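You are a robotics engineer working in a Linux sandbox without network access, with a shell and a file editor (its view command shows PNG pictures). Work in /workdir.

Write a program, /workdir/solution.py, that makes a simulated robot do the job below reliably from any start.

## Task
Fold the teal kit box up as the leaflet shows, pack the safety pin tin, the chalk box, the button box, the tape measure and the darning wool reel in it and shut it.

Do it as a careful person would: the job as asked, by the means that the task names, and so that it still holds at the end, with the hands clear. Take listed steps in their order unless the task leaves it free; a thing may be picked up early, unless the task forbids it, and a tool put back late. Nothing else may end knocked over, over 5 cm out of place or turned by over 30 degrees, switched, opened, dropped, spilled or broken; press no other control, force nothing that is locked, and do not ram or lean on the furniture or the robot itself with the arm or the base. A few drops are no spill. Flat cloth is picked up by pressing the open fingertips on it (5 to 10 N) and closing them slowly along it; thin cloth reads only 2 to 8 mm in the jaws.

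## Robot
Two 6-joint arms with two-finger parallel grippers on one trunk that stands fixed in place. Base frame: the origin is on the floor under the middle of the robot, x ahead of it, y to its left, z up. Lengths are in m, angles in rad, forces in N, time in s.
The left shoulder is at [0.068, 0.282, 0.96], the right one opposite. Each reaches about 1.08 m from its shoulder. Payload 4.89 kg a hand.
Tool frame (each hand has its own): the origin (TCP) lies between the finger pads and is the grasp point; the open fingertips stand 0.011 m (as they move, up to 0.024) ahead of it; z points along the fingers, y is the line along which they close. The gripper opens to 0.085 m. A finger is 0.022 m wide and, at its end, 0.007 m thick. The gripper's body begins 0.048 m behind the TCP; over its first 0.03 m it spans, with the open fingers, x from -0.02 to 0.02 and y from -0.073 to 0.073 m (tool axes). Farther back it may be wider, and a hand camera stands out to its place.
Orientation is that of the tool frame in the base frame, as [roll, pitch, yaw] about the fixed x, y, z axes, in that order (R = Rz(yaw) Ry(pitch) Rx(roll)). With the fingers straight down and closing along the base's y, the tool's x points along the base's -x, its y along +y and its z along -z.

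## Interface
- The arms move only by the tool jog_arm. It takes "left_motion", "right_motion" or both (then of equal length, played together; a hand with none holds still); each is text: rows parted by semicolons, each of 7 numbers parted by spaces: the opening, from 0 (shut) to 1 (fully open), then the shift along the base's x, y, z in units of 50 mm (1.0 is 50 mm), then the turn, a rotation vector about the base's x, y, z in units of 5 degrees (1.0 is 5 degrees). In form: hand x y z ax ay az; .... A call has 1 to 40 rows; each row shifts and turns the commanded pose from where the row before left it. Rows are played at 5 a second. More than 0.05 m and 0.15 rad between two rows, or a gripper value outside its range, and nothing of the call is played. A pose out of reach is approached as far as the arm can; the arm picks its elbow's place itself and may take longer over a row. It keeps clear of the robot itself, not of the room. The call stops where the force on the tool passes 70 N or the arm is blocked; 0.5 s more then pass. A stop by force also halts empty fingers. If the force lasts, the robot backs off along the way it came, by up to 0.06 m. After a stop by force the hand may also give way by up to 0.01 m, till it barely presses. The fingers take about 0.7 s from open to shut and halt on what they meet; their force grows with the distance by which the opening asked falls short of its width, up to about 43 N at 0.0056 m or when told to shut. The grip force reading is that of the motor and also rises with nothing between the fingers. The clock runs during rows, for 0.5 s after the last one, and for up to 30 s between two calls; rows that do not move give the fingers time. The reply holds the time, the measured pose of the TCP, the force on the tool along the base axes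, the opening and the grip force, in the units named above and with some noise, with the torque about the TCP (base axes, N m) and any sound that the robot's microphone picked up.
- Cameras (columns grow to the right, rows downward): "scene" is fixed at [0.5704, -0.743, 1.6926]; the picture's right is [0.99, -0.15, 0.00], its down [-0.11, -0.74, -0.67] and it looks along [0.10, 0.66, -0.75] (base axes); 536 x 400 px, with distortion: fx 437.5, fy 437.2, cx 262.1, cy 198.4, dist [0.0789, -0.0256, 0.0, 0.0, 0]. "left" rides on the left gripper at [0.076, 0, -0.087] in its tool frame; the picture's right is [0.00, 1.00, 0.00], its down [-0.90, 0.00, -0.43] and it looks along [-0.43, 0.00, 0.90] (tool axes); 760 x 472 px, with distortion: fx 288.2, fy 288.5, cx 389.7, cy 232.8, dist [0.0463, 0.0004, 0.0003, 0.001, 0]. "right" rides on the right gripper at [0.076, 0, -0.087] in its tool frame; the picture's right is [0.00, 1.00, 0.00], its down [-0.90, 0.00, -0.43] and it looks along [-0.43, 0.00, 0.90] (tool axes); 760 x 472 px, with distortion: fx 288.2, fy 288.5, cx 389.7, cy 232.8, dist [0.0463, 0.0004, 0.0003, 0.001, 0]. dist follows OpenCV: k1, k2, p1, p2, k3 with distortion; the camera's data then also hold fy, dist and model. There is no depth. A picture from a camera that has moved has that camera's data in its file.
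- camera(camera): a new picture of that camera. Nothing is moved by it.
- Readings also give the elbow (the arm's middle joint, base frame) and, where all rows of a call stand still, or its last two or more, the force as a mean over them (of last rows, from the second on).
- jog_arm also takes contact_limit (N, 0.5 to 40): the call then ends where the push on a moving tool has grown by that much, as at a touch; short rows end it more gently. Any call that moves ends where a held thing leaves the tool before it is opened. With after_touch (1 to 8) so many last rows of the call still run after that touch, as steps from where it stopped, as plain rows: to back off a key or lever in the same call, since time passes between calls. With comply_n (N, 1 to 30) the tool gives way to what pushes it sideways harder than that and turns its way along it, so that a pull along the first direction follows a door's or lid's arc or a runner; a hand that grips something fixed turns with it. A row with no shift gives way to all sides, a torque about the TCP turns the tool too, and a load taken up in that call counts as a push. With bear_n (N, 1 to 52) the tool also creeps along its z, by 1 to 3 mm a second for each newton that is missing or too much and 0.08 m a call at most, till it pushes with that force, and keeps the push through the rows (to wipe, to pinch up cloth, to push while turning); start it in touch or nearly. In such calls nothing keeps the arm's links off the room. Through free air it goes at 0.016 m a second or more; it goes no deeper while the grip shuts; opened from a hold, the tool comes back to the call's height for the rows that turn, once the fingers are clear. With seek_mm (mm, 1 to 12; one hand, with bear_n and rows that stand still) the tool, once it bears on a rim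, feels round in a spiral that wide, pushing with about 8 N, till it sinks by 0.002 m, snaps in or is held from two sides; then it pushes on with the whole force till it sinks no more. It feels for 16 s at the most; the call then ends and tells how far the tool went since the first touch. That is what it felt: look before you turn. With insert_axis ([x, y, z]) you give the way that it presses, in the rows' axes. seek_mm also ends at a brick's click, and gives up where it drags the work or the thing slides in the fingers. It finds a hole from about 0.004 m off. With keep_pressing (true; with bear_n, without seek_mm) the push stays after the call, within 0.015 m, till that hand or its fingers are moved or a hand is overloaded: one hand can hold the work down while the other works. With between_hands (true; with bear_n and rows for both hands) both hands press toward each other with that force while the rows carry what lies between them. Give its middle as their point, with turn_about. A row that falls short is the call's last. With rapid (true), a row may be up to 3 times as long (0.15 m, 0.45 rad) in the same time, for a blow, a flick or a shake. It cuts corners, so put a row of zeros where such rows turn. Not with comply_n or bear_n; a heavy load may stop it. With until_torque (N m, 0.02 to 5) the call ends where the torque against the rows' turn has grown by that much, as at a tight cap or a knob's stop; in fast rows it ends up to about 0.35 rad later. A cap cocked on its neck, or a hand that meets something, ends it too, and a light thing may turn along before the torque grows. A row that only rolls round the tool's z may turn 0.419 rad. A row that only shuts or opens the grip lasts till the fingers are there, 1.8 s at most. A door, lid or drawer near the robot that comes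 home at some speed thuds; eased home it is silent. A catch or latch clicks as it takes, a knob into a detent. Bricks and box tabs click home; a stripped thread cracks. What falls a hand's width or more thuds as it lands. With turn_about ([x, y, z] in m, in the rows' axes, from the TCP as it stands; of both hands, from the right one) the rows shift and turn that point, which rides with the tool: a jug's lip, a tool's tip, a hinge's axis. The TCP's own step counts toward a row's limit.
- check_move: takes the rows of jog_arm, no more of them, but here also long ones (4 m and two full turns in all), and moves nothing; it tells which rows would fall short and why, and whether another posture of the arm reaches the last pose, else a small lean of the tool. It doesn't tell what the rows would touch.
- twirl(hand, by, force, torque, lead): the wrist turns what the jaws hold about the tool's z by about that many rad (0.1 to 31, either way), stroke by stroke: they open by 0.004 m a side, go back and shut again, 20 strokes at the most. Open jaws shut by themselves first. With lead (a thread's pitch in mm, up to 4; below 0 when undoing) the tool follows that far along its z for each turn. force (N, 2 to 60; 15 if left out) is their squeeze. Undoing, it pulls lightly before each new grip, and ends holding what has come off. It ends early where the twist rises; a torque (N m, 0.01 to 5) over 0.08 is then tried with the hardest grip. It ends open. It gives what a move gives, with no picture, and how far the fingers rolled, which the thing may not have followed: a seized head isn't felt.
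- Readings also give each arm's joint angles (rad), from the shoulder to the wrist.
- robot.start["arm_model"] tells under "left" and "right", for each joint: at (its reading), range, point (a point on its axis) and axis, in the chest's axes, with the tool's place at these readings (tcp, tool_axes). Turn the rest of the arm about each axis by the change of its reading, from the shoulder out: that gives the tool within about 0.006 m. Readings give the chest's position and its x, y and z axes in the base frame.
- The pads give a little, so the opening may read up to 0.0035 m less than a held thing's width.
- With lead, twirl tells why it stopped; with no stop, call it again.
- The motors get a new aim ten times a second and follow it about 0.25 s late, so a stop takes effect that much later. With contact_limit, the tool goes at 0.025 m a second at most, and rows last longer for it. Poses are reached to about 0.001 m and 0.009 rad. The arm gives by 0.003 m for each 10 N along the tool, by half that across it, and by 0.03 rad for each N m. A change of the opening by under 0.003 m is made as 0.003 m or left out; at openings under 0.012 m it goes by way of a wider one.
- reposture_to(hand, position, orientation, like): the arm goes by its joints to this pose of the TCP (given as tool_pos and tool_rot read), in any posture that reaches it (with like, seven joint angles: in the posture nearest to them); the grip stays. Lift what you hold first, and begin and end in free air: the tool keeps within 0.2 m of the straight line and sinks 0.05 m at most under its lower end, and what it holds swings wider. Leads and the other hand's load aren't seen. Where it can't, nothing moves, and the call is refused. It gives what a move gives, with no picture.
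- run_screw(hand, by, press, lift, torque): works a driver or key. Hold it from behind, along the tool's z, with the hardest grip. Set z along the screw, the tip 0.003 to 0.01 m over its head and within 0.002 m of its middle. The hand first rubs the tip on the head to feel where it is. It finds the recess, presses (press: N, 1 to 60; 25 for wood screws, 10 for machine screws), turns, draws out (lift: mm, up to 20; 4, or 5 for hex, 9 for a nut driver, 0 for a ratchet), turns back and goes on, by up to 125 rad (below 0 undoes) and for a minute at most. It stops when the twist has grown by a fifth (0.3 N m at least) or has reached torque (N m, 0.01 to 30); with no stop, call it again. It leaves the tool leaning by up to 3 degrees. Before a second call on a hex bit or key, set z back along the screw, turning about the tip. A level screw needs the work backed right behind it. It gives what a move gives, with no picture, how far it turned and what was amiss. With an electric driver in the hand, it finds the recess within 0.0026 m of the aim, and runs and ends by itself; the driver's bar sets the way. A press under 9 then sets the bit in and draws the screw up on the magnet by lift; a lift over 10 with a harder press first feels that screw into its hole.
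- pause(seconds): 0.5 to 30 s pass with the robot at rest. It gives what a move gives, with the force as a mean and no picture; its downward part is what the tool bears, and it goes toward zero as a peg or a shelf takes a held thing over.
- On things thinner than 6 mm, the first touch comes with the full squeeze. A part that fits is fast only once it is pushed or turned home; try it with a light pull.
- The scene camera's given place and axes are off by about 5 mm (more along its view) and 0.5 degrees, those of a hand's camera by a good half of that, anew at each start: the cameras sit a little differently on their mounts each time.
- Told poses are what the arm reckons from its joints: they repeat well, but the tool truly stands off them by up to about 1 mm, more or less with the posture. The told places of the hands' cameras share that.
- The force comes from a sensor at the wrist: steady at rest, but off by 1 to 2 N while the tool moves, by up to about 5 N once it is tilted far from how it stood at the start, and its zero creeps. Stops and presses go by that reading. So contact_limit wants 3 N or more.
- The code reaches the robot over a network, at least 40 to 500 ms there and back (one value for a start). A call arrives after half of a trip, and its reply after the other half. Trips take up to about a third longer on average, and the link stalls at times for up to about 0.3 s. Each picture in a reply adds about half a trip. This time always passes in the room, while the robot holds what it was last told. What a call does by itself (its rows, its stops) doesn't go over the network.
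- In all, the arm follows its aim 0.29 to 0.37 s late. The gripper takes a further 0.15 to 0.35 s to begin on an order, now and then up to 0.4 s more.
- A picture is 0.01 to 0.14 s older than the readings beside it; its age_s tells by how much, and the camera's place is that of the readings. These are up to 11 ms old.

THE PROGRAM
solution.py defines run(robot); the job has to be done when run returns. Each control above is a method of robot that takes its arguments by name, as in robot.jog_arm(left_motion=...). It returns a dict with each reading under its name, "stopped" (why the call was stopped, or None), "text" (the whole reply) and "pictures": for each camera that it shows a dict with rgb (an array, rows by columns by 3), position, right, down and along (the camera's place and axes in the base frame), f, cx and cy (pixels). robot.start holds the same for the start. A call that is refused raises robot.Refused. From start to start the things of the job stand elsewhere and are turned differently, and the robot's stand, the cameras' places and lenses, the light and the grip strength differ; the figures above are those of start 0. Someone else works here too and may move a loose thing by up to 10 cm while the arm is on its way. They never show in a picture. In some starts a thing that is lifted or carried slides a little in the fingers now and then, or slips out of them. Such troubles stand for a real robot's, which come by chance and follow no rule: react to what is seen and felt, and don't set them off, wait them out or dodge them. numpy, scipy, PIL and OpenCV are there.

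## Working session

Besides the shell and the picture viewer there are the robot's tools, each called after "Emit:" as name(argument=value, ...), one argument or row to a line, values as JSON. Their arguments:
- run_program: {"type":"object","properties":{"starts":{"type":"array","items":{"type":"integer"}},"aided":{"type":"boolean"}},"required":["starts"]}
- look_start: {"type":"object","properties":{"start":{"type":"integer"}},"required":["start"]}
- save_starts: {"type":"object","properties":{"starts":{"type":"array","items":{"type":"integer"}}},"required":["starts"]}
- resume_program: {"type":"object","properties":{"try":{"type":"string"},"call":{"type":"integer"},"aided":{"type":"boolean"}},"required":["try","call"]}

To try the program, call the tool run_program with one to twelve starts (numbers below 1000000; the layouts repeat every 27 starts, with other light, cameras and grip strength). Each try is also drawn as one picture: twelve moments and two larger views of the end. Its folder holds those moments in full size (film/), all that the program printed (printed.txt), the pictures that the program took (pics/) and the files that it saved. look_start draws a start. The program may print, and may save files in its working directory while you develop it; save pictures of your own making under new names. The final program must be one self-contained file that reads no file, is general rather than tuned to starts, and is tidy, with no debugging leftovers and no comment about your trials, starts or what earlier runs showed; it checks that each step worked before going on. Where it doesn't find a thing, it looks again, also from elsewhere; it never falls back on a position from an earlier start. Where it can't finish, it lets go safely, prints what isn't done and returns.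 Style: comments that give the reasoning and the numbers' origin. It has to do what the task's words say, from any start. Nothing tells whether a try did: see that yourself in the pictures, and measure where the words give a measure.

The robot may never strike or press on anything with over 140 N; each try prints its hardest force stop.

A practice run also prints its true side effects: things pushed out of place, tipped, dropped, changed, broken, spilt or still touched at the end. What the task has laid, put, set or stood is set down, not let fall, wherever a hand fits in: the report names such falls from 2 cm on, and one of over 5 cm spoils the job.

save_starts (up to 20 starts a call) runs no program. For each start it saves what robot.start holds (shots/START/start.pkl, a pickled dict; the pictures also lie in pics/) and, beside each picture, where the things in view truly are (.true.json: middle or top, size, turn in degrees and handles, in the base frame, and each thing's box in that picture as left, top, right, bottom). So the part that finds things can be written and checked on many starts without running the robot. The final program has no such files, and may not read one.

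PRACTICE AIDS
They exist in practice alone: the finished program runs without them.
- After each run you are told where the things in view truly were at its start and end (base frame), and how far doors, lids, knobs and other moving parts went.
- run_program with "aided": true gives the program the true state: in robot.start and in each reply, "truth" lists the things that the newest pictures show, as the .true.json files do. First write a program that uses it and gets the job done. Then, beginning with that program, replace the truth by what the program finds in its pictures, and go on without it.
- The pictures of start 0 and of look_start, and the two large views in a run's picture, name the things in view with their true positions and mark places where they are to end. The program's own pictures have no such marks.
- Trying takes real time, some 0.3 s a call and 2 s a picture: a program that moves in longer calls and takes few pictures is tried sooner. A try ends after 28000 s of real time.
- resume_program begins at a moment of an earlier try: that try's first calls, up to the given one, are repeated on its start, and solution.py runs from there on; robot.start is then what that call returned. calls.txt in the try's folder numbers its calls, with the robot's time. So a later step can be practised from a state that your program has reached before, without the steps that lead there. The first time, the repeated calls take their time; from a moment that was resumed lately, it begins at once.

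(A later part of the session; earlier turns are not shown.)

Emit:
run_program(
  starts=[0],
  aided=true,
)

```text
start 0: the program ran to its end; ended at 19 s after 20 calls; force stops 0; side effects: none; picture: runs/003_start0/film.png
truly, at the start (base frame, m): teal kit box middle [0.715, 0.031, 0.91], turned 180.0 degrees; safety pin tin middle [0.715, 0.325, 0.918], turned -86.0 degrees; teal kit box inside top [0.715, 0.03, 0.912], turned 180.0 degrees; chalk box middle [0.63, 0.325, 0.917], turned -93.0 degrees; button box middle [0.67, -0.405, 0.918], turned -85.0 degrees; tape measure middle [0.8, 0.325, 0.918], turned -90.0 degrees; darning wool reel middle [0.77, -0.405, 0.919], turned -90.0 degrees; teal kit box right lid wing middle [0.612, -0.193, 0.91], turned to 0.0 degrees (shut 90.0, open 0.0); teal kit box right back ear middle [0.602, -0.081, 0.91], turned to 0.0 degrees (shut 90.0, open 0.0); teal kit box lid middle [0.715, -0.19, 0.91], turned to 0.0 degrees (shut 90.0, open 0.0); teal kit box back wall middle [0.715, -0.082, 0.91], turned to -0.0 degrees (shut 90.0, open 0.0); teal kit box right side middle [0.602, 0.031, 0.91], turned to -0.0 degrees (shut 90.0, open 0.0); teal kit box right front ear middle [0.602, 0.144, 0.91], turned to -0.0 degrees (shut 90.0, open 0.0); black project board middle [0.715, -0.04, 0.904], turned -90.0 degrees; teal kit box lid flap middle [0.715, -0.293, 0.91], turned to 0.0 degrees (shut 90.0, open 0.0); teal kit box inner wall middle [0.715, 0.204, 0.91], turned to -0.0 degrees (shut 90.0, open 0.0)
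truly, at the end (base frame, m): teal kit box middle [0.715, 0.031, 0.91], turned 180.0 degrees; safety pin tin middle [0.715, 0.325, 0.918], turned -86.0 degrees; teal kit box inside top [0.715, 0.03, 0.912], turned 180.0 degrees; chalk box middle [0.63, 0.325, 0.917], turned -93.0 degrees; button box middle [0.67, -0.405, 0.918], turned -85.0 degrees; tape measure middle [0.8, 0.325, 0.918], turned -90.0 degrees; darning wool reel middle [0.77, -0.405, 0.919], turned -90.0 degrees; teal kit box front wall middle [0.715, 0.145, 0.91], turned to -0.0 degrees (shut 90.0, open 0.0); teal kit box wall top middle [0.715, 0.175, 0.91], turned to -0.0 degrees (shut 90.0, open 0.0); teal kit box left front ear middle [0.828, 0.144, 0.91], turned to -0.0 degrees (shut 90.0, open 0.0); teal kit box inner wall middle [0.715, 0.204, 0.91], turned to -0.0 degrees (shut 90.0, open 0.0); teal kit box left side middle [0.828, 0.031, 0.91], turned to -0.0 degrees (shut 90.0, open 0.0); teal kit box right front ear middle [0.602, 0.144, 0.91], turned to -0.0 degrees (shut 90.0, open 0.0); black project board middle [0.715, -0.04, 0.904], turned -90.0 degrees; teal kit box right side middle [0.602, 0.031, 0.91], turned to -0.0 degrees (shut 90.0, open 0.0); teal kit box back wall middle [0.715, -0.082, 0.91], turned to -0.0 degrees (shut 90.0, open 0.0)
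truly, parts that move: teal kit box right lid wing turns from 90 (shut) to 0 (open) degrees: 0 at the start, 0 to 0 on the way, 0 at the end; teal kit box right back ear turns from 90 (shut) to 0 (open) degrees: 0 at the start, 0 to 0 on the way, 0 at the end; teal kit box lid turns from 90 (shut) to 0 (open) degrees: 0 at the start, 0 to 0 on the way, 0 at the end; teal kit box back wall turns from 90 (shut) to 0 (open) degrees: -0 at the start, -0 to -0 on the way, -0 at the end; teal kit box right side turns from 90 (shut) to 0 (open) degrees: -0 at the start, -0 to -0 on the way, -0 at the end; teal kit box right front ear turns from 90 (shut) to 0 (open) degrees: -0 at the start, -0 to -0 on the way, -0 at the end; teal kit box lid flap turns from 90 (shut) to 0 (open) degrees: 0 at the start, 0 to 0 on the way, 0 at the end; teal kit box inner wall turns from 90 (shut) to 0 (open) degrees: -0 at the start, -0 to -0 on the way, -0 at the end
me: 16.1
left_tool_pos: [0.5478, 0.3143, 1.1806]
left_tool_rot: [-3.141, -0.002, 3.14]
left_contact_force: [0.2, -0.1, 0.3]
left_ft_torque: [-0.01, 0.01, -0.01]
left_width: 0.085
left_finger_force: 0.1
left_joint angles: [-0.058, -0.021, 0.0, 1.496, 1.473, 1.571, -0.059]
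left_elbow: [0.0509, 0.4129, 1.3851]
right_tool_pos: [0.7149, 0.1291, 1.0]
right_tool_rot: [-3.14, 0.003, 3.14]
right_contact_force: [-0.4, 0.6, -0.8]
right_ft_torque: [-0.08, -0.05, 0.0]
right_width: 0.085
right_finger_force: 0.0
right_joint angles: [0.541, 0.986, 0.0, 0.463, 1.45, 1.573, 0.543]
right_elbow: [0.3602, -0.2309, 1.1939]
right joints allow a turn about the tool's z of: [2.443, -3.491]
chest position: [-0.0001, 0.0001, 0.9599]
chest axes: [[1.0, 0.0001, 0.0], [-0.0001, 1.0, 0.0], [0.0, 0.0, 1.0]]
time: 17.5
left_tool_pos: [0.5477, 0.314, 1.1806]
left_tool_rot: [-3.141, -0.002, 3.14]
left_contact_force: [0.3, 0.2, 0.3]
left_ft_torque: [-0.05, 0.04, -0.01]
left_width: 0.085
left_finger_force: 0.0
left_joint angles: [-0.058, -0.021, 0.0, 1.496, 1.473, 1.571, -0.059]
left_elbow: [0.052, 0.412, 1.3852]
right_tool_pos: [0.6501, 0.1296, 0.9603]
right_tool_rot: [3.14, 0.005, 3.139]
right_contact_force: [-0.1, 0.6, 0.5]
right_ft_torque: [-0.08, -0.01, 0.0]
right_width: 0.085
right_finger_force: 0.0
right_joint angles: [0.583, 0.803, 0.0, 0.904, 1.712, 1.573, 0.585]
right_elbow: [0.3109, -0.2459, 1.255]
right joints allow a turn about the tool's z of: [2.443, -3.491]
chest position: [-0.0002, 0.0, 0.9599]
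chest axes: [[1.0, 0.0, 0.0001], [0.0, 1.0, 0.0], [-0.0001, 0.0, 1.0]]
time: 19.2
left_tool_pos: [0.5481, 0.3141, 1.1805]
left_tool_rot: [-3.141, -0.002, 3.14]
left_contact_force: [0.3, -0.2, 0.5]
left_ft_torque: [0.02, 0.03, -0.02]
left_width: 0.085
left_finger_force: 0.1
left_joint angles: [-0.058, -0.021, 0.0, 1.496, 1.473, 1.571, -0.059]
left_elbow: [0.052, 0.412, 1.3852]
right_tool_pos: [0.7608, 0.1297, 0.9593]
right_tool_rot: [3.137, -0.003, -3.135]
right_contact_force: [0.0, 0.2, -0.6]
right_ft_torque: [-0.03, 0.0, 0.0]
right_width: 0.085
right_finger_force: 0.1
right_joint angles: [0.513, 1.257, 0.0, 0.03, 1.285, 1.566, 0.506]
right_elbow: [0.4089, -0.2162, 1.092]
right hand out of reach, approached as far as the arm can: row 4 (row 4: joint 3 at its end (1 is at the shoulder); short by 0.01 m and 0.0 rad)
right joints allow a turn about the tool's z of: [2.443, -3.491]
chest position: [0.0001, 0.0, 0.9599]
chest axes: [[1.0, 0.0, -0.0002], [0.0, 1.0, 0.0], [0.0002, 0.0, 1.0]]
```

```bash
cd /workdir; ls -R runs/003_start0 | head -70; cat runs/003_start0/calls.txt; head -60 runs/003_start0/printed.txt; grep -n "reach" runs/003_start0/printed.txt
```

```text
runs/003_start0:
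calls.txt
film
film.png
pics
printed.txt
solution.py

runs/003_start0/film:
00_0s.png
01_0s.png
02_6s.png
03_6s.png
04_6s.png
05_12s.png
06_12s.png
07_18s.png
08_18s.png
09_18s.png
10_19s.png
11_19s.png

runs/003_start0/pics:
000_left.json
000_left.png
000_right.json
000_right.png
000_scene.json
000_scene.png
002_right.json
002_right.png
004_right.json
004_right.png
007_right.json
007_right.png
009_right.json
009_right.png
011_right.json
011_right.png
014_right.json
014_right.png
016_right.json
016_right.png
018_right.json
018_right.png
021_right.json
021_right.png
023_right.json
023_right.png
1 2.7 s jog_arm
2 2.8 s camera
3 4.5 s jog_arm
4 4.6 s camera
5 5.9 s jog_arm
6 6.0 s camera
7 8.0 s jog_arm
8 8.1 s camera
9 9.8 s jog_arm
10 9.8 s camera
11 12.2 s jog_arm
12 12.2 s camera
13 14.2 s jog_arm
14 14.2 s camera
15 16.1 s jog_arm
16 16.2 s camera
17 17.5 s jog_arm
18 17.6 s camera
19 19.2 s jog_arm
20 19.2 s camera
time: 2.7
left_tool_pos: [0.548, 0.3139, 1.1807]
left_tool_rot: [-3.141, -0.002, 3.14]
left_contact_force: [0.4, -0.3, 0.0]
left_ft_torque: [0.03, 0.05, 0.01]
left_width: 0.085
left_finger_force: 0.1
left_joint angles: [-0.058, -0.021, 0.0, 1.496, 1.473, 1.571, -0.059]
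left_elbow: [0.052, 0.413, 1.3851]
right_tool_pos: [0.7989, 0.0005, 1.1502]
right_tool_rot: [-3.141, 0.494, 3.14]
right_contact_force: [-1.0, 1.1, 0.6]
right_ft_torque: [-0.16, -0.07, -0.08]
right_width: 0.085
right_finger_force: 0.1
right_joint angles: [0.414, 0.658, 0.0, 0.855, 1.97, 1.765, 0.372]
right_elbow: [0.295, -0.3091, 1.296]
right joints allow a turn about the tool's z of: [2.618, -3.316]
chest position: [-0.0001, 0.0, 0.9599]
chest axes: [[1.0, 0.0001, 0.0], [-0.0001, 1.0, 0.0], [0.0, 0.0, 1.0]]
dict_keys(['stopped', 'text', 'time', 'left_tool_pos', 'left_tool_rot', 'left_contact_force', 'left_ft_torque', 'left_width', 'left_finger_force', 'left_joint angles', 'left_elbow', 'right_tool_pos', 'right_tool_rot', 'right_contact_force', 'right_ft_torque', 'right_width', 'right_finger_force', 'right_joint angles', 'right_elbow', "right joints allow a turn about the tool's z of", 'chest position', 'chest axes', 'truth', 'pictures']) dict_keys([])
taken
dict_keys(['stopped', 'text', 'taken', 'truth', 'pictures'])
time: 4.5
left_tool_pos: [0.548, 0.3139, 1.1808]
left_tool_rot: [-3.141, 0.0, 3.14]
left_contact_force: [0.5, 0.4, 0.1]
left_ft_torque: [-0.07, 0.06, -0.02]
left_width: 0.085
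left_finger_force: 0.0
left_joint angles: [-0.058, -0.021, 0.0, 1.496, 1.473, 1.571, -0.059]
left_elbow: [0.052, 0.413, 1.3851]
right_tool_pos: [0.9203, -0.0405, 1.1208]
right_tool_rot: [-3.14, 0.499, 3.14]
right_contact_force: [-0.4, 0.5, -0.1]
right_ft_torque: [-0.08, -0.04, -0.05]
right_width: 0.085
right_finger_force: 0.2
right_joint angles: [0.311, 0.991, 0.0, 0.335, 1.806, 1.721, 0.276]
right_elbow: [0.3969, -0.3041, 1.193]
right joints allow a turn about the tool's z of: [2.793, -3.316]
chest position: [-0.0001, 0.0001, 0.9599]
chest axes: [[1.0, 0.0, 0.0001], [0.0, 1.0, -0.0001], [-0.0001, 0.0001, 1.0]]
time: 5.9
left_tool_pos: [0.5481, 0.3137, 1.1808]
left_tool_rot: [-3.141, -0.002, 3.14]
left_contact_force: [0.4, 0.2, -0.4]
left_ft_torque: [-0.05, 0.05, 0.0]
left_width: 0.085
left_finger_force: 0.0
left_joint angles: [-0.058, -0.021, 0.0, 1.494, 1.473, 1.571, -0.059]
left_elbow: [0.0521, 0.4117, 1.385]
right_tool_pos: [0.9197, -0.1199, 1.0799]
right_tool_rot: [3.138, 0.508, -3.14]
right_contact_force: [-0.3, 0.6, 0.5]
right_ft_torque: [-0.1, 0.03, -0.06]
right_width: 0.085
right_finger_force: 0.0
right_joint angles: [0.215, 0.813, 0.0, 0.778, 2.091, 1.67, 0.187]
right_elbow: [0.3601, -0.347, 1.2519]
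201:right hand out of reach, approached as far as the arm can: row 4 (row 4: joint 3 at its end (1 is at the shoulder); short by 0.01 m and 0.0 rad)
```

```bash
cd /workdir; python3 -c "
from PIL import Image
d='runs/003_start0/pics/'
ims=[Image.open(d+f'{i:03d}_right.png').rotate(180) for i in [4,7,9,11]]
W,H=760,472
m=Image.new('RGB',(W*2,H*2))
for i,im in enumerate(ims): m.paste(im,((i%2)*W,(i//2)*H))
m.resize((W*2*4//3,H*2*4//3),Image.LANCZOS).save('v/a.png')
"
```

```text
(no output)
```

View /workdir/v/a.png

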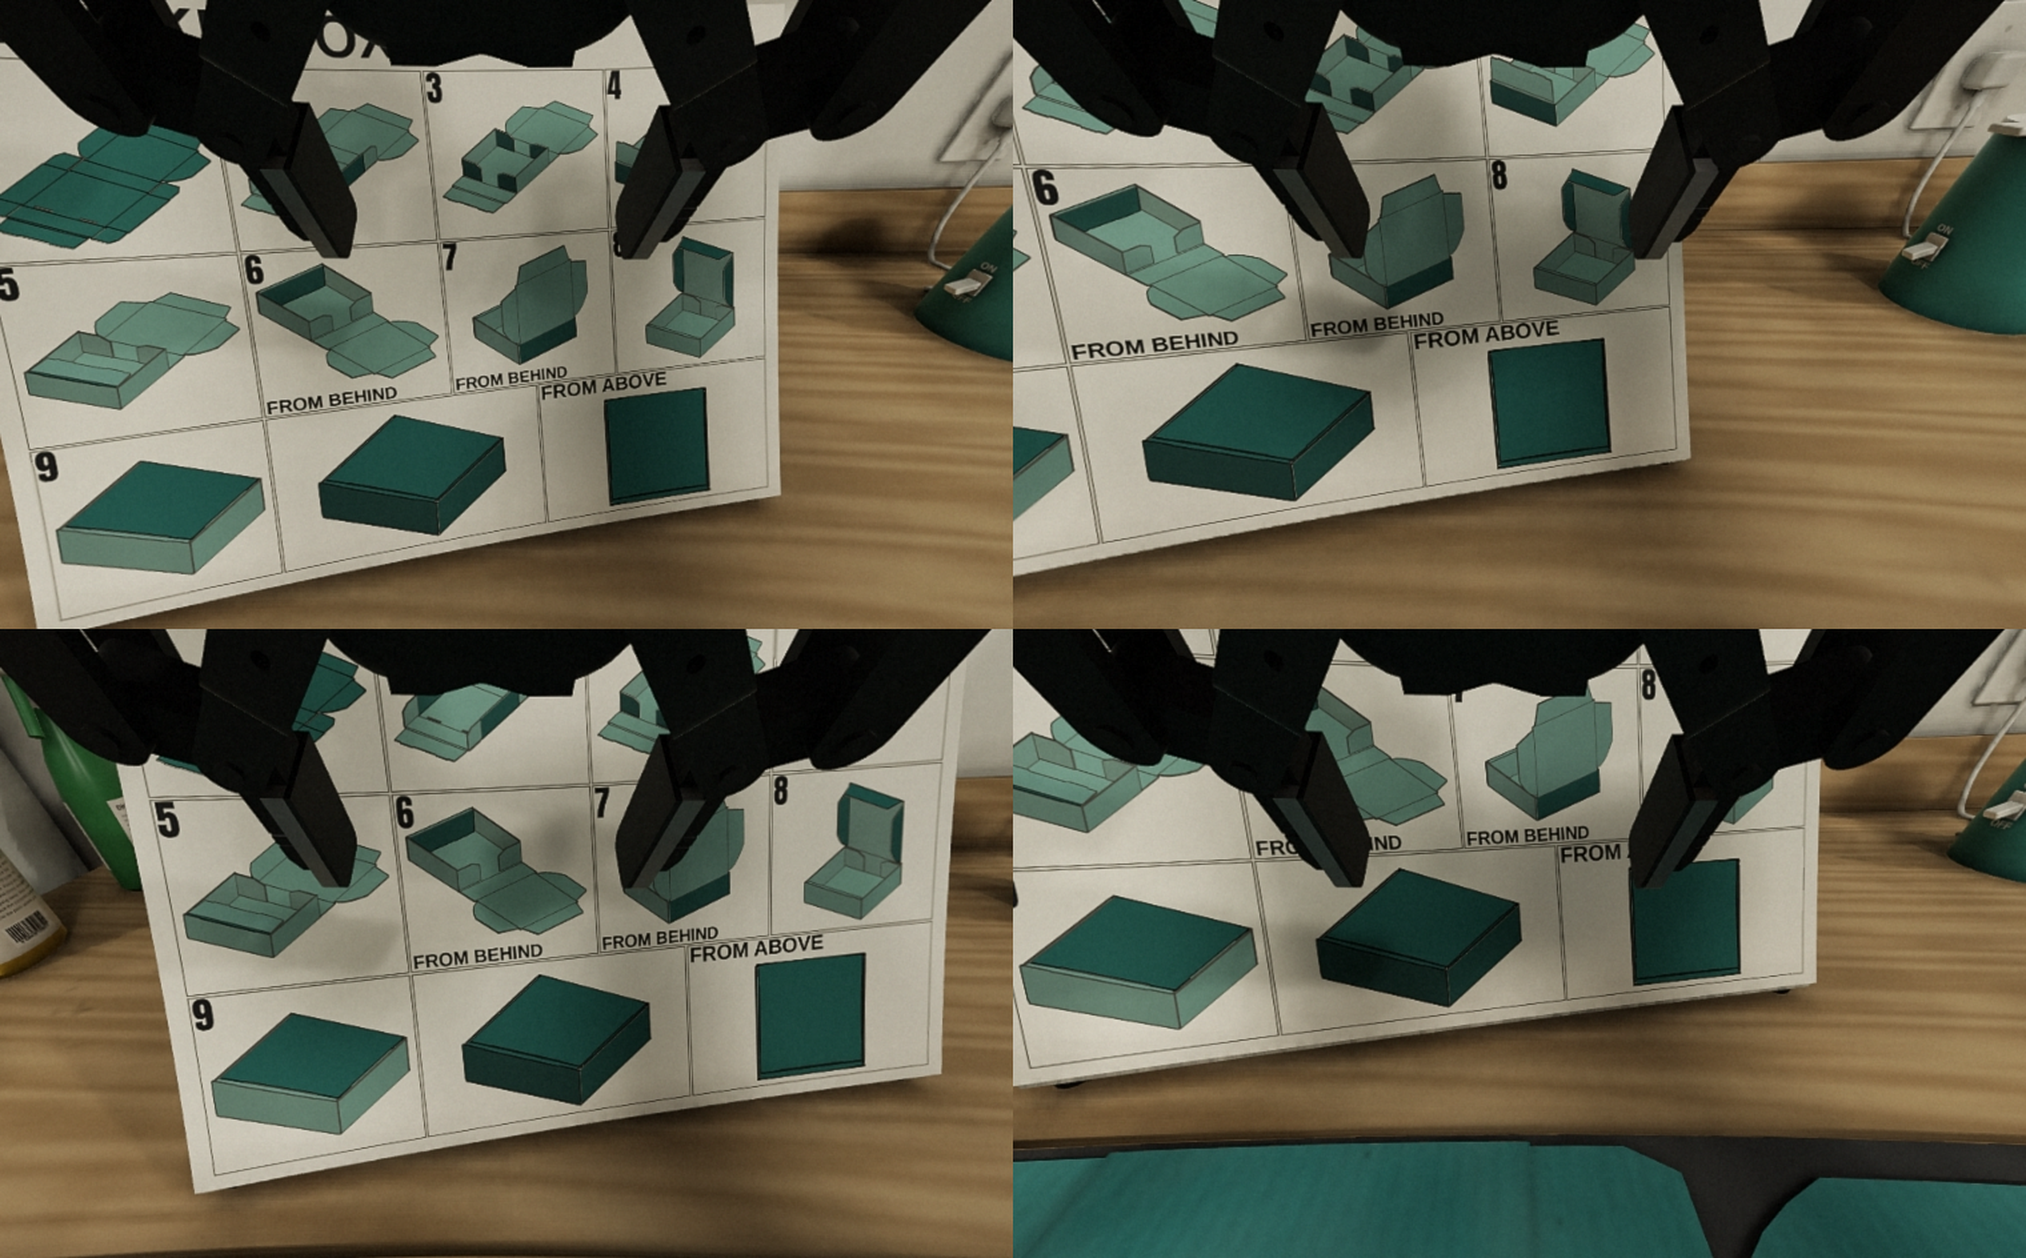

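```bash
cd /workdir; cat > vis.py <<'E'
import numpy as np, cv2, json
from PIL import Image
def load(p):
    c=json.load(open(p[:-4]+'.json')); c['rgb']=np.array(Image.open(p).convert('RGB')); return c
def proj(c,P):
    d=np.asarray(P,float)-np.array(c['position'])
    z=d@np.array(c['along']); x=d@np.array(c['right'])/z; y=d@np.array(c['down'])/z
    k1,k2,p1,p2,k3=c['dist']; r2=x*x+y*y; g=1+k1*r2+k2*r2*r2+k3*r2**3
    return np.stack([c['cx']+c['f']*(x*g+2*p1*x*y+p2*(r2+2*x*x)), c['cy']+c['fy']*(y*g+p1*(r2+2*y*y)+2*p2*x*y)],-1)
def ortho(c,x0,x1,y0,y1,z,res=0.0004):
    # picture: up=+x, left=+y
    X,Y=np.meshgrid(np.arange(x1,x0,-res),np.arange(y1,y0,-res),indexing='ij')
    uv=proj(c,np.stack([X,Y,np.full_like(X,z)],-1)).astype(np.float32)
    return cv2.remap(c['rgb'],uv[...,0],uv[...,1],cv2.INTER_CUBIC)
E
python3 -c "
from vis import *
d='runs/003_start0/pics/'
out=[]
for i in [14,16,18]:
    o=ortho(load(d+f'{i:03d}_right.png'),0.555,0.875,-0.35,0.28,0.912,0.0005)
    out.append(o)
o=np.clip(np.vstack(out)*1.6,0,255).astype(np.uint8)
Image.fromarray(o).save('v/a.png')
"
```

```text
(no output)
```

View /workdir/v/a.png

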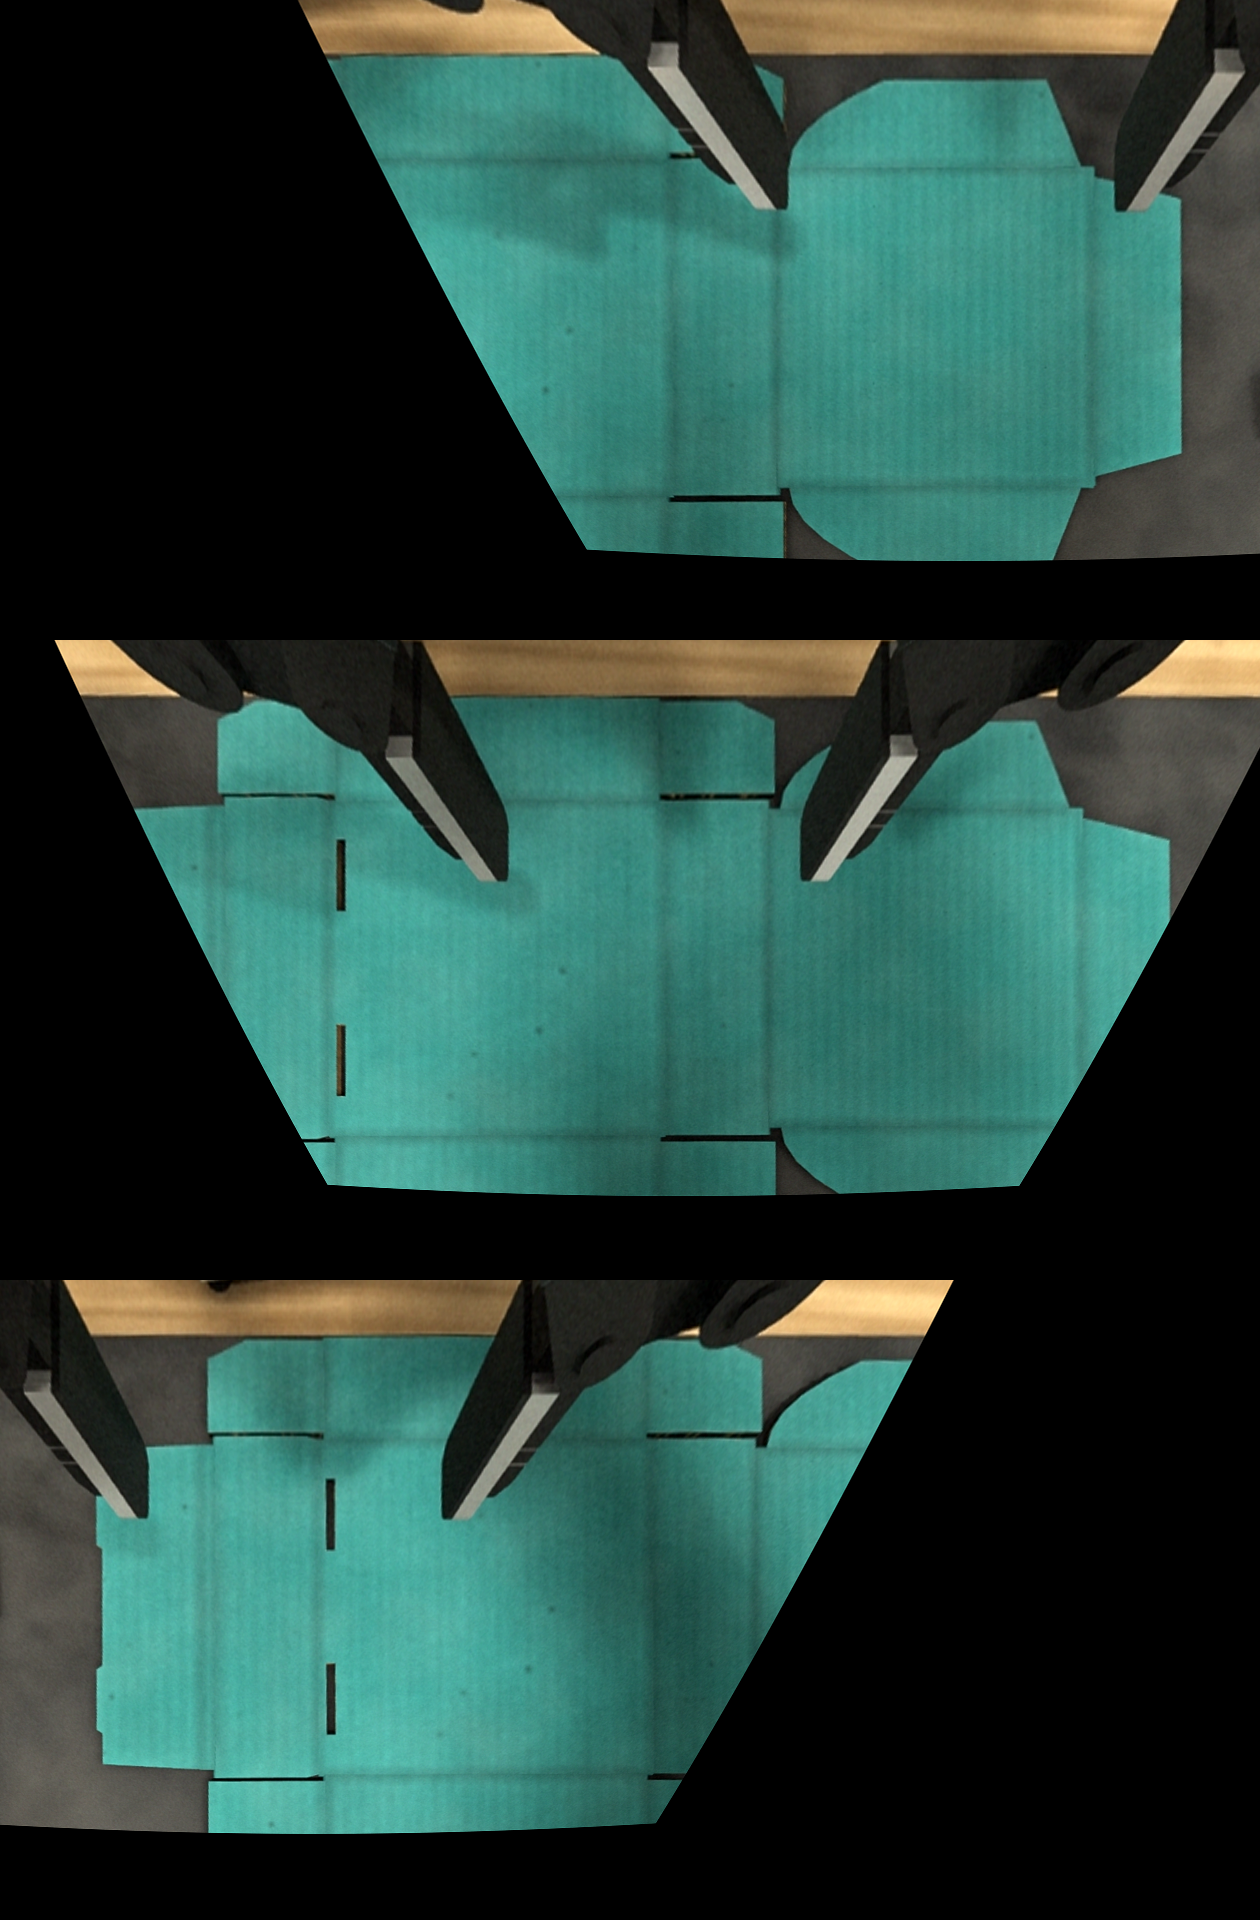

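```bash
cd /workdir; cat > kin.py <<'E'
import numpy as np, pickle
from scipy.spatial.transform import Rotation as Rot
def rv(v):
    v=np.asarray(v,float); a=np.linalg.norm(v)
    if a<1e-12: return np.eye(3)
    k=v/a; K=np.array([[0,-k[2],k[1]],[k[2],0,-k[0]],[-k[1],k[0],0]])
    return np.eye(3)+np.sin(a)*K+(1-np.cos(a))*K@K
S=pickle.load(open('/workdir/shots/0/start.pkl','rb'))
IDX=[0,1,3,4,5,6]
class Arm:
    def __init__(s,h,st=S):
        m=st['arm_model'][h]; c=np.array(st['chest position'])
        s.q0=np.array(m['at'])[IDX]; s.rng=np.array(m['range'])[IDX]
        s.pt=np.array(m['point'])[IDX]+c; s.ax=np.array(m['axis'])[IDX]; s.ax/=np.linalg.norm(s.ax,axis=1)[:,None]
        s.tcp=np.array(m['tcp'])+c; s.R=np.array(m['tool_axes']).T
    def fk(s,q):
        R=np.eye(3); t=np.zeros(3); P=[];A=[]
        for i in range(6):
            P.append(R@s.pt[i]+t); A.append(R@s.ax[i])
            r=rv(s.ax[i]*(q[i]-s.q0[i])); t=t+R@(s.pt[i]-r@s.pt[i]); R=R@r
        return R@s.tcp+t,R@s.R,np.array(P),np.array(A)
    def ik(s,p,R,q=None,it=60):
        q=s.q0.copy() if q is None else q.copy()
        for k in range(it):
            pp,RR,P,A=s.fk(q)
            e=np.r_[p-pp,0.3*Rot.from_matrix(R@RR.T).as_rotvec()]
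            if np.linalg.norm(e)<1e-4: break
            J=np.r_[np.cross(A,pp-P).T,0.3*A.T]
            dq=J.T@np.linalg.solve(J@J.T+1e-4*np.eye(6),e)
            dq*=min(1,0.3/np.abs(dq).max())
            q=np.clip(q+dq,s.rng[:,0],s.rng[:,1])
        return q,np.linalg.norm(e)
DOWN=np.array([[-1,0,0],[0,1,0],[0,0,-1.]])
if __name__=='__main__':
    for h in ['left','right']:
        a=Arm(h)
        for name,w in [('down',[0,0,0]),('fwd15',[0,-.26,0]),('fwd30',[0,-.52,0]),('fwd45',[0,-.78,0]),('back20',[0,.35,0]),('to-y30',[-.52,0,0]),('to+y30',[.52,0,0]),('to-y60',[-1.05,0,0]),('to+y60',[1.05,0,0])]:
            out=[]
            for y in [-0.45,-0.3,-0.15,0,0.15,0.3,0.45]:
                q=None; x=0.5
                while x<1.3:
                    qq,e=a.ik(np.array([x,y,0.935]),rv(w)@DOWN,q)
                    if e>1e-3 or qq[2]<0.2: break
                    q=qq; x+=0.01
                out.append(round(x-0.01,2))
            print(h,name,out)
E
python3 kin.py
```

```text
left down [0.49, 0.58, 0.74, 0.84, 0.91, 0.94, 0.95]
left fwd15 [0.49, 0.65, 0.81, 0.91, 0.97, 1.01, 1.02]
left fwd30 [0.49, 0.72, 0.87, 0.97, 1.03, 1.07, 1.07]
left fwd45 [0.49, 0.76, 0.92, 1.01, 1.07, 1.11, 1.12]
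left back20 [0.49, 0.49, 0.65, 0.75, 0.81, 0.85, 0.85]
left to-y30 [0.56, 0.73, 0.84, 0.91, 0.94, 0.95, 0.94]
left to+y30 [0.49, 0.49, 0.61, 0.76, 0.86, 0.92, 0.95]
left to-y60 [0.65, 0.8, 0.89, 0.95, 0.97, 0.95, 0.91]
left to+y60 [0.49, 0.49, 0.49, 0.66, 0.8, 0.9, 0.95]
right down [0.95, 0.94, 0.91, 0.84, 0.74, 0.58, 0.49]
right fwd15 [1.02, 1.01, 0.97, 0.91, 0.81, 0.65, 0.49]
right fwd30 [1.07, 1.07, 1.03, 0.97, 0.87, 0.72, 0.49]
right fwd45 [1.12, 1.11, 1.07, 1.01, 0.92, 0.76, 0.49]
right back20 [0.85, 0.85, 0.81, 0.75, 0.65, 0.49, 0.49]
right to-y30 [0.95, 0.92, 0.86, 0.76, 0.61, 0.49, 0.49]
right to+y30 [0.94, 0.95, 0.94, 0.91, 0.84, 0.73, 0.56]
right to-y60 [0.95, 0.9, 0.8, 0.66, 0.49, 0.49, 0.49]
right to+y60 [0.91, 0.95, 0.97, 0.95, 0.89, 0.8, 0.65]
```

View /workdir/runs/003_start0/film.png

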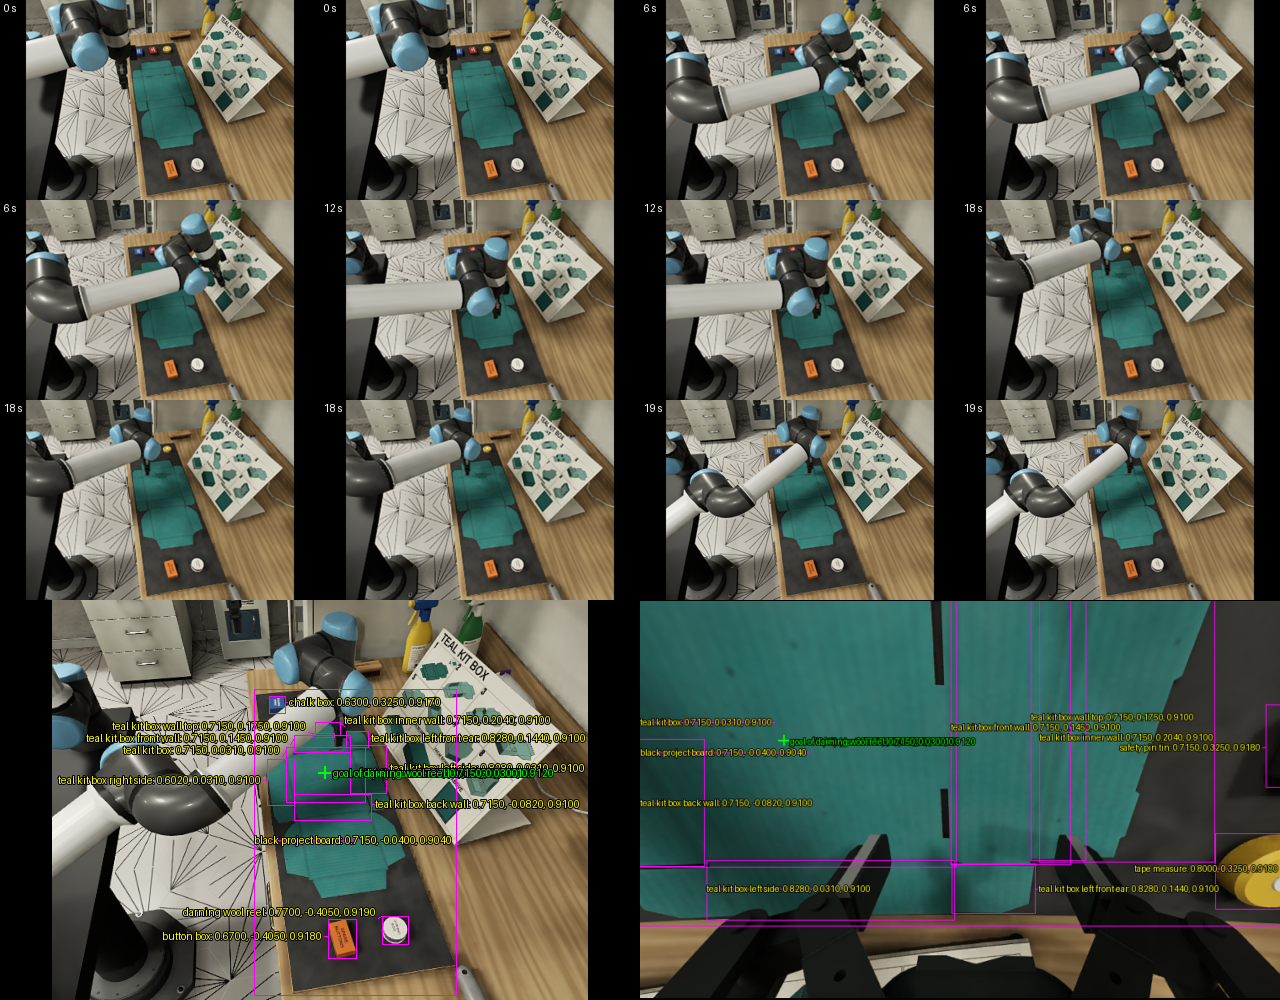

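```bash
cd /workdir; cat > lib1.py <<'E'
import numpy as np, cv2, pickle
from scipy.spatial.transform import Rotation as Rot
np.set_printoptions(precision=4,suppress=True,linewidth=160)
def Rm(rpy): return Rot.from_euler('xyz', rpy).as_matrix()
def rv(v): return Rot.from_rotvec(v).as_matrix()
def Rx(d): return rv([np.radians(d),0,0])
def Ry(d): return rv([0,np.radians(d),0])
def Rz(d): return rv([0,0,np.radians(d)])
def V(*a): return np.array(a,float)
DOWN=np.array([[-1,0,0],[0,1,0],[0,0,-1.]])
TIP=0.024
class B:
    def __init__(s, robot):
        s.r=robot; s.last=robot.start
        if 'left_tool_pos' not in s.last: s.last=robot.pause(seconds=0.5)
        s.op={h:(1. if s.last[h+'_width']>0.08 else 0. if s.last[h+'_width']<0.005 else s.last[h+'_width']/0.085) for h in ['left','right']}
        s.cmd={h:s.pose(h) for h in ['left','right']}
    def pose(s,h): return np.array(s.last[h+'_tool_pos']), Rm(s.last[h+'_tool_rot'])
    def tip(s,h):
        p,R=s.pose(h); return p+R[:,2]*TIP
    def F(s,h): return np.array(s.last[h+'_contact_force'])
    def show(s,h,tag=''):
        p,R=s.pose(h)
        extra=[l for l in s.last['text'].split('\n') if not l.startswith(('left_','right_','chest','time')) and 'joints allow' not in l]
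        print(tag,h,'t',s.last['time'],'tip',s.tip(h),'err',(p-s.cmd[h][0])*1000,'F',s.F(h),'T',s.last[h+'_ft_torque'],'w',s.last[h+'_width'],s.last['stopped'] or '',extra or '')
    def rows(s,h,poses,step):
        p0,R0=s.cmd[h]; out=[]
        for q in poses:
            p,R=q[0],q[1]
            if len(q)>2 and q[2] is not None: s.op[h]=q[2]
            d=p-p0; w=Rot.from_matrix(R@R0.T).as_rotvec()
            n=int(max(1,np.ceil(np.linalg.norm(d)/step),np.ceil(np.linalg.norm(w)/0.1)))
            out+=[(' '.join('%.5f'%x for x in [s.op[h],*(d/n/0.05),*(np.degrees(w)/n/5)]))]*n
            p0,R0=p,R
        s.cmd[h]=(p0,R0)
        return out
    def path(s,h,poses,step=0.03,**kw):
        rows=s.rows(h,poses,step)
        for i in range(0,len(rows),40):
            s.last=s.r.jog_arm(**{h+'_motion':';'.join(rows[i:i+40])},**kw)
            if s.last['stopped']:
                s.cmd[h]=s.pose(h); break
        return s.last
    def tipto(s,h,p,R=None,op=None,**kw):
        if R is None: R=s.cmd[h][1]
        return s.path(h,[(np.array(p)-R[:,2]*TIP,R,op)],**kw)
    def tippath(s,h,poses,**kw):
        return s.path(h,[(np.array(q[0])-q[1][:,2]*TIP,*q[1:]) for q in poses],**kw)
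    def rel(s,h,d,op=None,**kw):
        p,R=s.cmd[h]; return s.path(h,[(p+np.array(d),R,op)],**kw)
    def truth(s,cams=('scene',),tag=''):
        th={}
        for c in cams:
            r=s.r.camera(camera=c)
            for t in r.get('truth',[]) if isinstance(r.get('truth',[]),list) else r['truth'].get('things',[]): th[t['name']]=t
        b=th.get('teal kit box')
        print('   TRUTH',tag,b and (b['centre'],b['yaw'],b['tilt']),{n.replace('teal kit box ',''):t['now'] for n,t in th.items() if 'now' in t})
        return th
E
cat lib1.py > solution.py; cat >> solution.py <<'E'
def run(robot):
    b=B(robot)
    print(str(robot.start['truth'])[:300])
    L,R='left','right'
    RL=Rx(-35)@DOWN
    b.tipto(L,[0.70,0.07,0.96],RL,0); b.show(L)
    b.tipto(R,[0.60,-0.30,0.95],DOWN,0); b.show(R)
    b.tipto(R,[0.60,-0.30,0.92]); b.show(R)
    b.rel(R,[0,0,0]); b.show(R,'zero')
    b.tipto(R,[0.60,-0.30,0.90],step=0.002,contact_limit=4); b.show(R,'touch')
    for i in range(2):
        b.rel(R,[0,0,0]); b.show(R,'zero')
    b.rel(R,[0,0,-0.002]); b.show(R,'down2')
    for i in range(3):
        b.rel(R,[0,0,0]); b.show(R,'zero')
    for i in range(6):
        b.rel(R,[0,0,0.001]); b.show(R,'up1')
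    b.rel(R,[0,0,0.04])
    b.tipto(L,[0.70,0.07,0.925]); b.show(L)
    b.tipto(L,[0.70,0.07,0.90],step=0.002,contact_limit=4); b.show(L,'touch')
    b.rel(L,[0,0,0]); b.show(L,'zero')
    b.rel(L,[0,0,-0.002]); b.show(L,'down2')
    b.truth(('scene','left'))
    RR=Rz(90)@DOWN
    b.tipto(R,[0.555,-0.01,0.96],RR); b.show(R)
    b.truth(('scene','right'))
E
```

```text
(no output)
```

Emit:
run_program(
  starts=[0],
  aided=true,
)

```text
start 0: the program ran to its end; ended at 31 s after 27 calls; force stops 0; side effects: kit box is still touched; picture: runs/004_start0/film.png
truly, at the start (base frame, m): teal kit box middle [0.715, 0.031, 0.91], turned 180.0 degrees; safety pin tin middle [0.715, 0.325, 0.918], turned -86.0 degrees; teal kit box inside top [0.715, 0.03, 0.912], turned 180.0 degrees; chalk box middle [0.63, 0.325, 0.917], turned -93.0 degrees; button box middle [0.67, -0.405, 0.918], turned -85.0 degrees; tape measure middle [0.8, 0.325, 0.918], turned -90.0 degrees; darning wool reel middle [0.77, -0.405, 0.919], turned -90.0 degrees; teal kit box right lid wing middle [0.612, -0.193, 0.91], turned to 0.0 degrees (shut 90.0, open 0.0); teal kit box right back ear middle [0.602, -0.081, 0.91], turned to 0.0 degrees (shut 90.0, open 0.0); teal kit box lid middle [0.715, -0.19, 0.91], turned to 0.0 degrees (shut 90.0, open 0.0); teal kit box back wall middle [0.715, -0.082, 0.91], turned to -0.0 degrees (shut 90.0, open 0.0); teal kit box right side middle [0.602, 0.031, 0.91], turned to -0.0 degrees (shut 90.0, open 0.0); teal kit box right front ear middle [0.602, 0.144, 0.91], turned to -0.0 degrees (shut 90.0, open 0.0); black project board middle [0.715, -0.04, 0.904], turned -90.0 degrees; teal kit box lid flap middle [0.715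, -0.293, 0.91], turned to 0.0 degrees (shut 90.0, open 0.0); teal kit box inner wall middle [0.715, 0.204, 0.91], turned to -0.0 degrees (shut 90.0, open 0.0)
truly, at the end (base frame, m): teal kit box middle [0.715, 0.031, 0.91], turned 180.0 degrees; teal kit box inside top [0.715, 0.03, 0.912], turned 180.0 degrees; chalk box middle [0.63, 0.325, 0.917], turned -93.0 degrees; button box middle [0.67, -0.405, 0.918], turned -85.0 degrees; tape measure middle [0.8, 0.325, 0.918], turned -90.0 degrees; darning wool reel middle [0.77, -0.405, 0.919], turned -90.0 degrees; teal kit box front wall middle [0.715, 0.145, 0.91], turned to 0.0 degrees (shut 90.0, open 0.0); teal kit box wall top middle [0.715, 0.175, 0.91], turned to -0.0 degrees (shut 90.0, open 0.0); teal kit box right side middle [0.602, 0.031, 0.91], turned to 0.0 degrees (shut 90.0, open 0.0); teal kit box right back ear middle [0.602, -0.081, 0.91], turned to 0.0 degrees (shut 90.0, open 0.0); teal kit box right front ear middle [0.602, 0.144, 0.91], turned to 0.0 degrees (shut 90.0, open 0.0); teal kit box inner wall middle [0.715, 0.204, 0.91], turned to -0.0 degrees (shut 90.0, open 0.0); black project board middle [0.715, -0.04, 0.904], turned -90.0 degrees; teal kit box left side middle [0.828, 0.031, 0.91], turned to -0.0 degrees (shut 90.0, open 0.0); teal kit box left front ear middle [0.828, 0.144, 0.91], turned to 0.0 degrees (shut 90.0, open 0.0); teal kit box back wall middle [0.715, -0.082, 0.91], turned to -0.0 degrees (shut 90.0, open 0.0)
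truly, parts that move: teal kit box right lid wing turns from 90 (shut) to 0 (open) degrees: 0 at the start, 0 to 0 on the way, 0 at the end; teal kit box right back ear turns from 90 (shut) to 0 (open) degrees: 0 at the start, 0 to 0 on the way, 0 at the end; teal kit box lid turns from 90 (shut) to 0 (open) degrees: 0 at the start, 0 to 0 on the way, 0 at the end; teal kit box back wall turns from 90 (shut) to 0 (open) degrees: -0 at the start, -0 to -0 on the way, -0 at the end; teal kit box right side turns from 90 (shut) to 0 (open) degrees: -0 at the start, -0 to -0 on the way, 0 at the end; teal kit box right front ear turns from 90 (shut) to 0 (open) degrees: -0 at the start, -0 to -0 on the way, 0 at the end; teal kit box lid flap turns from 90 (shut) to 0 (open) degrees: 0 at the start, 0 to 0 on the way, 0 at the end; teal kit box inner wall turns from 90 (shut) to 0 (open) degrees: -0 at the start, -0 to -0 on the way, -0 at the end
 T [-0.13, -0.06, -0.01] w 0.0  
down2 right t 12.6 tip [ 0.5997 -0.2999  0.908 ] err [0.  0.  1.9] F [-0.9  0.6  4.5] T [-0.1, 0.04, 0.0] w 0.0  
zero right t 13.5 tip [ 0.5997 -0.2999  0.908 ] err [0.  0.  1.9] F [-1.3  0.5  4.9] T [-0.1, 0.0, 0.0] w 0.0  
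zero right t 14.4 tip [ 0.5997 -0.2999  0.908 ] err [0.  0.  1.9] F [-1.   0.6  4.7] T [-0.11, 0.04, 0.01] w 0.0  
zero right t 15.4 tip [ 0.5997 -0.2999  0.908 ] err [0.  0.  1.9] F [-1.1  0.7  4.6] T [-0.13, 0.02, 0.0] w 0.0  
up1 right t 16.3 tip [ 0.5997 -0.2999  0.908 ] err [0.  0.  0.9] F [-0.9  0.7  2.7] T [-0.11, -0.03, 0.01] w 0.0  
up1 right t 17.2 tip [ 0.5997 -0.2999  0.9081] err [0. 0. 0.] F [-0.1  0.5  0.5] T [-0.08, -0.03, 0.0] w 0.0  
up1 right t 18.1 tip [ 0.5998 -0.2999  0.9093] err [0.1 0.  0.2] F [-0.3  0.8 -0.1] T [-0.11, -0.05, 0.0] w 0.0  
up1 right t 19.0 tip [ 0.5997 -0.3     0.9104] err [ 0.  -0.1  0.3] F [-0.2  0.4 -0.2] T [-0.06, -0.03, 0.0] w 0.0  
up1 right t 19.9 tip [ 0.5997 -0.3     0.9115] err [ 0.  -0.1  0.4] F [ 0.1  0.6 -0.1] T [-0.1, 0.02, -0.01] w 0.0  
up1 right t 20.8 tip [ 0.6    -0.3     0.9122] err [ 0.3 -0.1  0.1] F [ 0.1  0.5 -0.7] T [-0.09, 0.02, -0.01] w 0.0  
 left t 23.0 tip [0.7004 0.07   0.9241] err [ 0.3    -0.0658 -0.8596] F [ 0.7  0.8 -1.5] T [-0.22, 0.07, -0.03] w 0.0  
touch left t 25.4 tip [0.7005 0.0701 0.9136] err [0. 0. 0.] F [1.4 0.4 0.5] T [-0.21, 0.18, -0.1] w 0.0 stopped in row 9 (left hand): the force on the tool changed by as much as was asked; the commanded pose now lies on the row's line, as far along as the tool got ["stopped in row 9 (left hand): the force on the tool changed by as much as was asked; the commanded pose now lies on the row's line, as far along as the tool got"]
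zero left t 26.3 tip [0.7005 0.0701 0.9137] err [0.  0.  0.1] F [ 1.8 -0.5 -0.3] T [-0.15, 0.17, -0.09] w 0.0  
down2 left t 27.2 tip [0.7005 0.0701 0.9133] err [0.  0.  1.7] F [ 1.2 -0.2  3. ] T [-0.17, 0.22, -0.11] w 0.0  
   TRUTH  ([0.715, 0.031, 0.91], 180.0, 0) {'front wall': 0.0, 'wall top': 0.0, 'right side': 0.0, 'right front ear': 0.0, 'inner wall': -0.0, 'right lid wing': 0.0, 'lid flap': 0.0, 'left side': 0.0}
 right t 31.2 tip [ 0.5549 -0.0102  0.9597] err [-0.1 -0.2 -0.3] F [-0.2  0.5 -0.2] T [-0.07, -0.03, -0.01] w 0.0  
   TRUTH  ([0.715, 0.031, 0.91], 180.0, 0) {'front wall': 0.0, 'wall top': -0.0, 'right side': 0.0, 'right back ear': 0.0, 'right front ear': 0.0, 'inner wall': -0.0, 'left side': -0.0, 'left front ear': 0.0, 'back wall': -0.0}
```

```bash
cd /workdir; sed -i 's/^TIP=0.024/TIP=0.023/' lib1.py
python3 - <<'E'
import re
s=open('/workdir/lib1.py').read()
s=s.replace("""and 'joints allow' not in l]""","""and 'joints allow' not in l and not l.startswith('stopped in row')]""")
s=s.replace("""print(tag,h,'t',s.last['time'],'tip',s.tip(h),'err',(p-s.cmd[h][0])*1000,'F',s.F(h),'T',s.last[h+'_ft_torque'],'w',s.last[h+'_width'],s.last['stopped'] or '',extra or '')""",
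"""print(tag,h[0],'tip',s.tip(h),'e',np.round((p-s.cmd[h][0])*1000,1),'F',s.F(h),'w',s.last[h+'_width'],(s.last['stopped'] or '')[:70],extra or '')""")
s=s.replace("{n.replace('teal kit box ',''):t['now'] for n,t in th.items() if 'now' in t})","' '.join('%s=%g'%(''.join(w[0] for w in n.split()[3:]) if n!='teal kit box lid' else 'lid',t['now']) for n,t in sorted(th.items()) if 'now' in t))")
open('/workdir/lib1.py','w').write(s)
E
cat lib1.py > solution.py; cat >> solution.py <<'E'
def run(robot):
    b=B(robot)
    L,R='left','right'
    b.rel(L,[0,0,-0.004]); b.show(L,'hold')
    RR=Rz(90)@DOWN
    b.tipto(R,[0.562,-0.01,0.9097],RR); b.show(R)
    b.tipto(R,[0.575,-0.01,0.9097],step=0.001,contact_limit=3); b.show(R)
    b.rel(R,[0.0015,0,0]); b.show(R)
    p=b.cmd[R][0]+RR[:,2]*TIP
    r=0.054
    for a0,a1 in [(0,10),(10,20),(20,45),(45,70)]:
        b.tippath(R,[(p+V(r*(1-np.cos(a)),0,r*np.sin(a)),RR) for a in np.radians(np.linspace(a0,a1,5)[1:])]); b.show(R,a1)
        b.truth(('right',))
E
```

```text
(no output)
```

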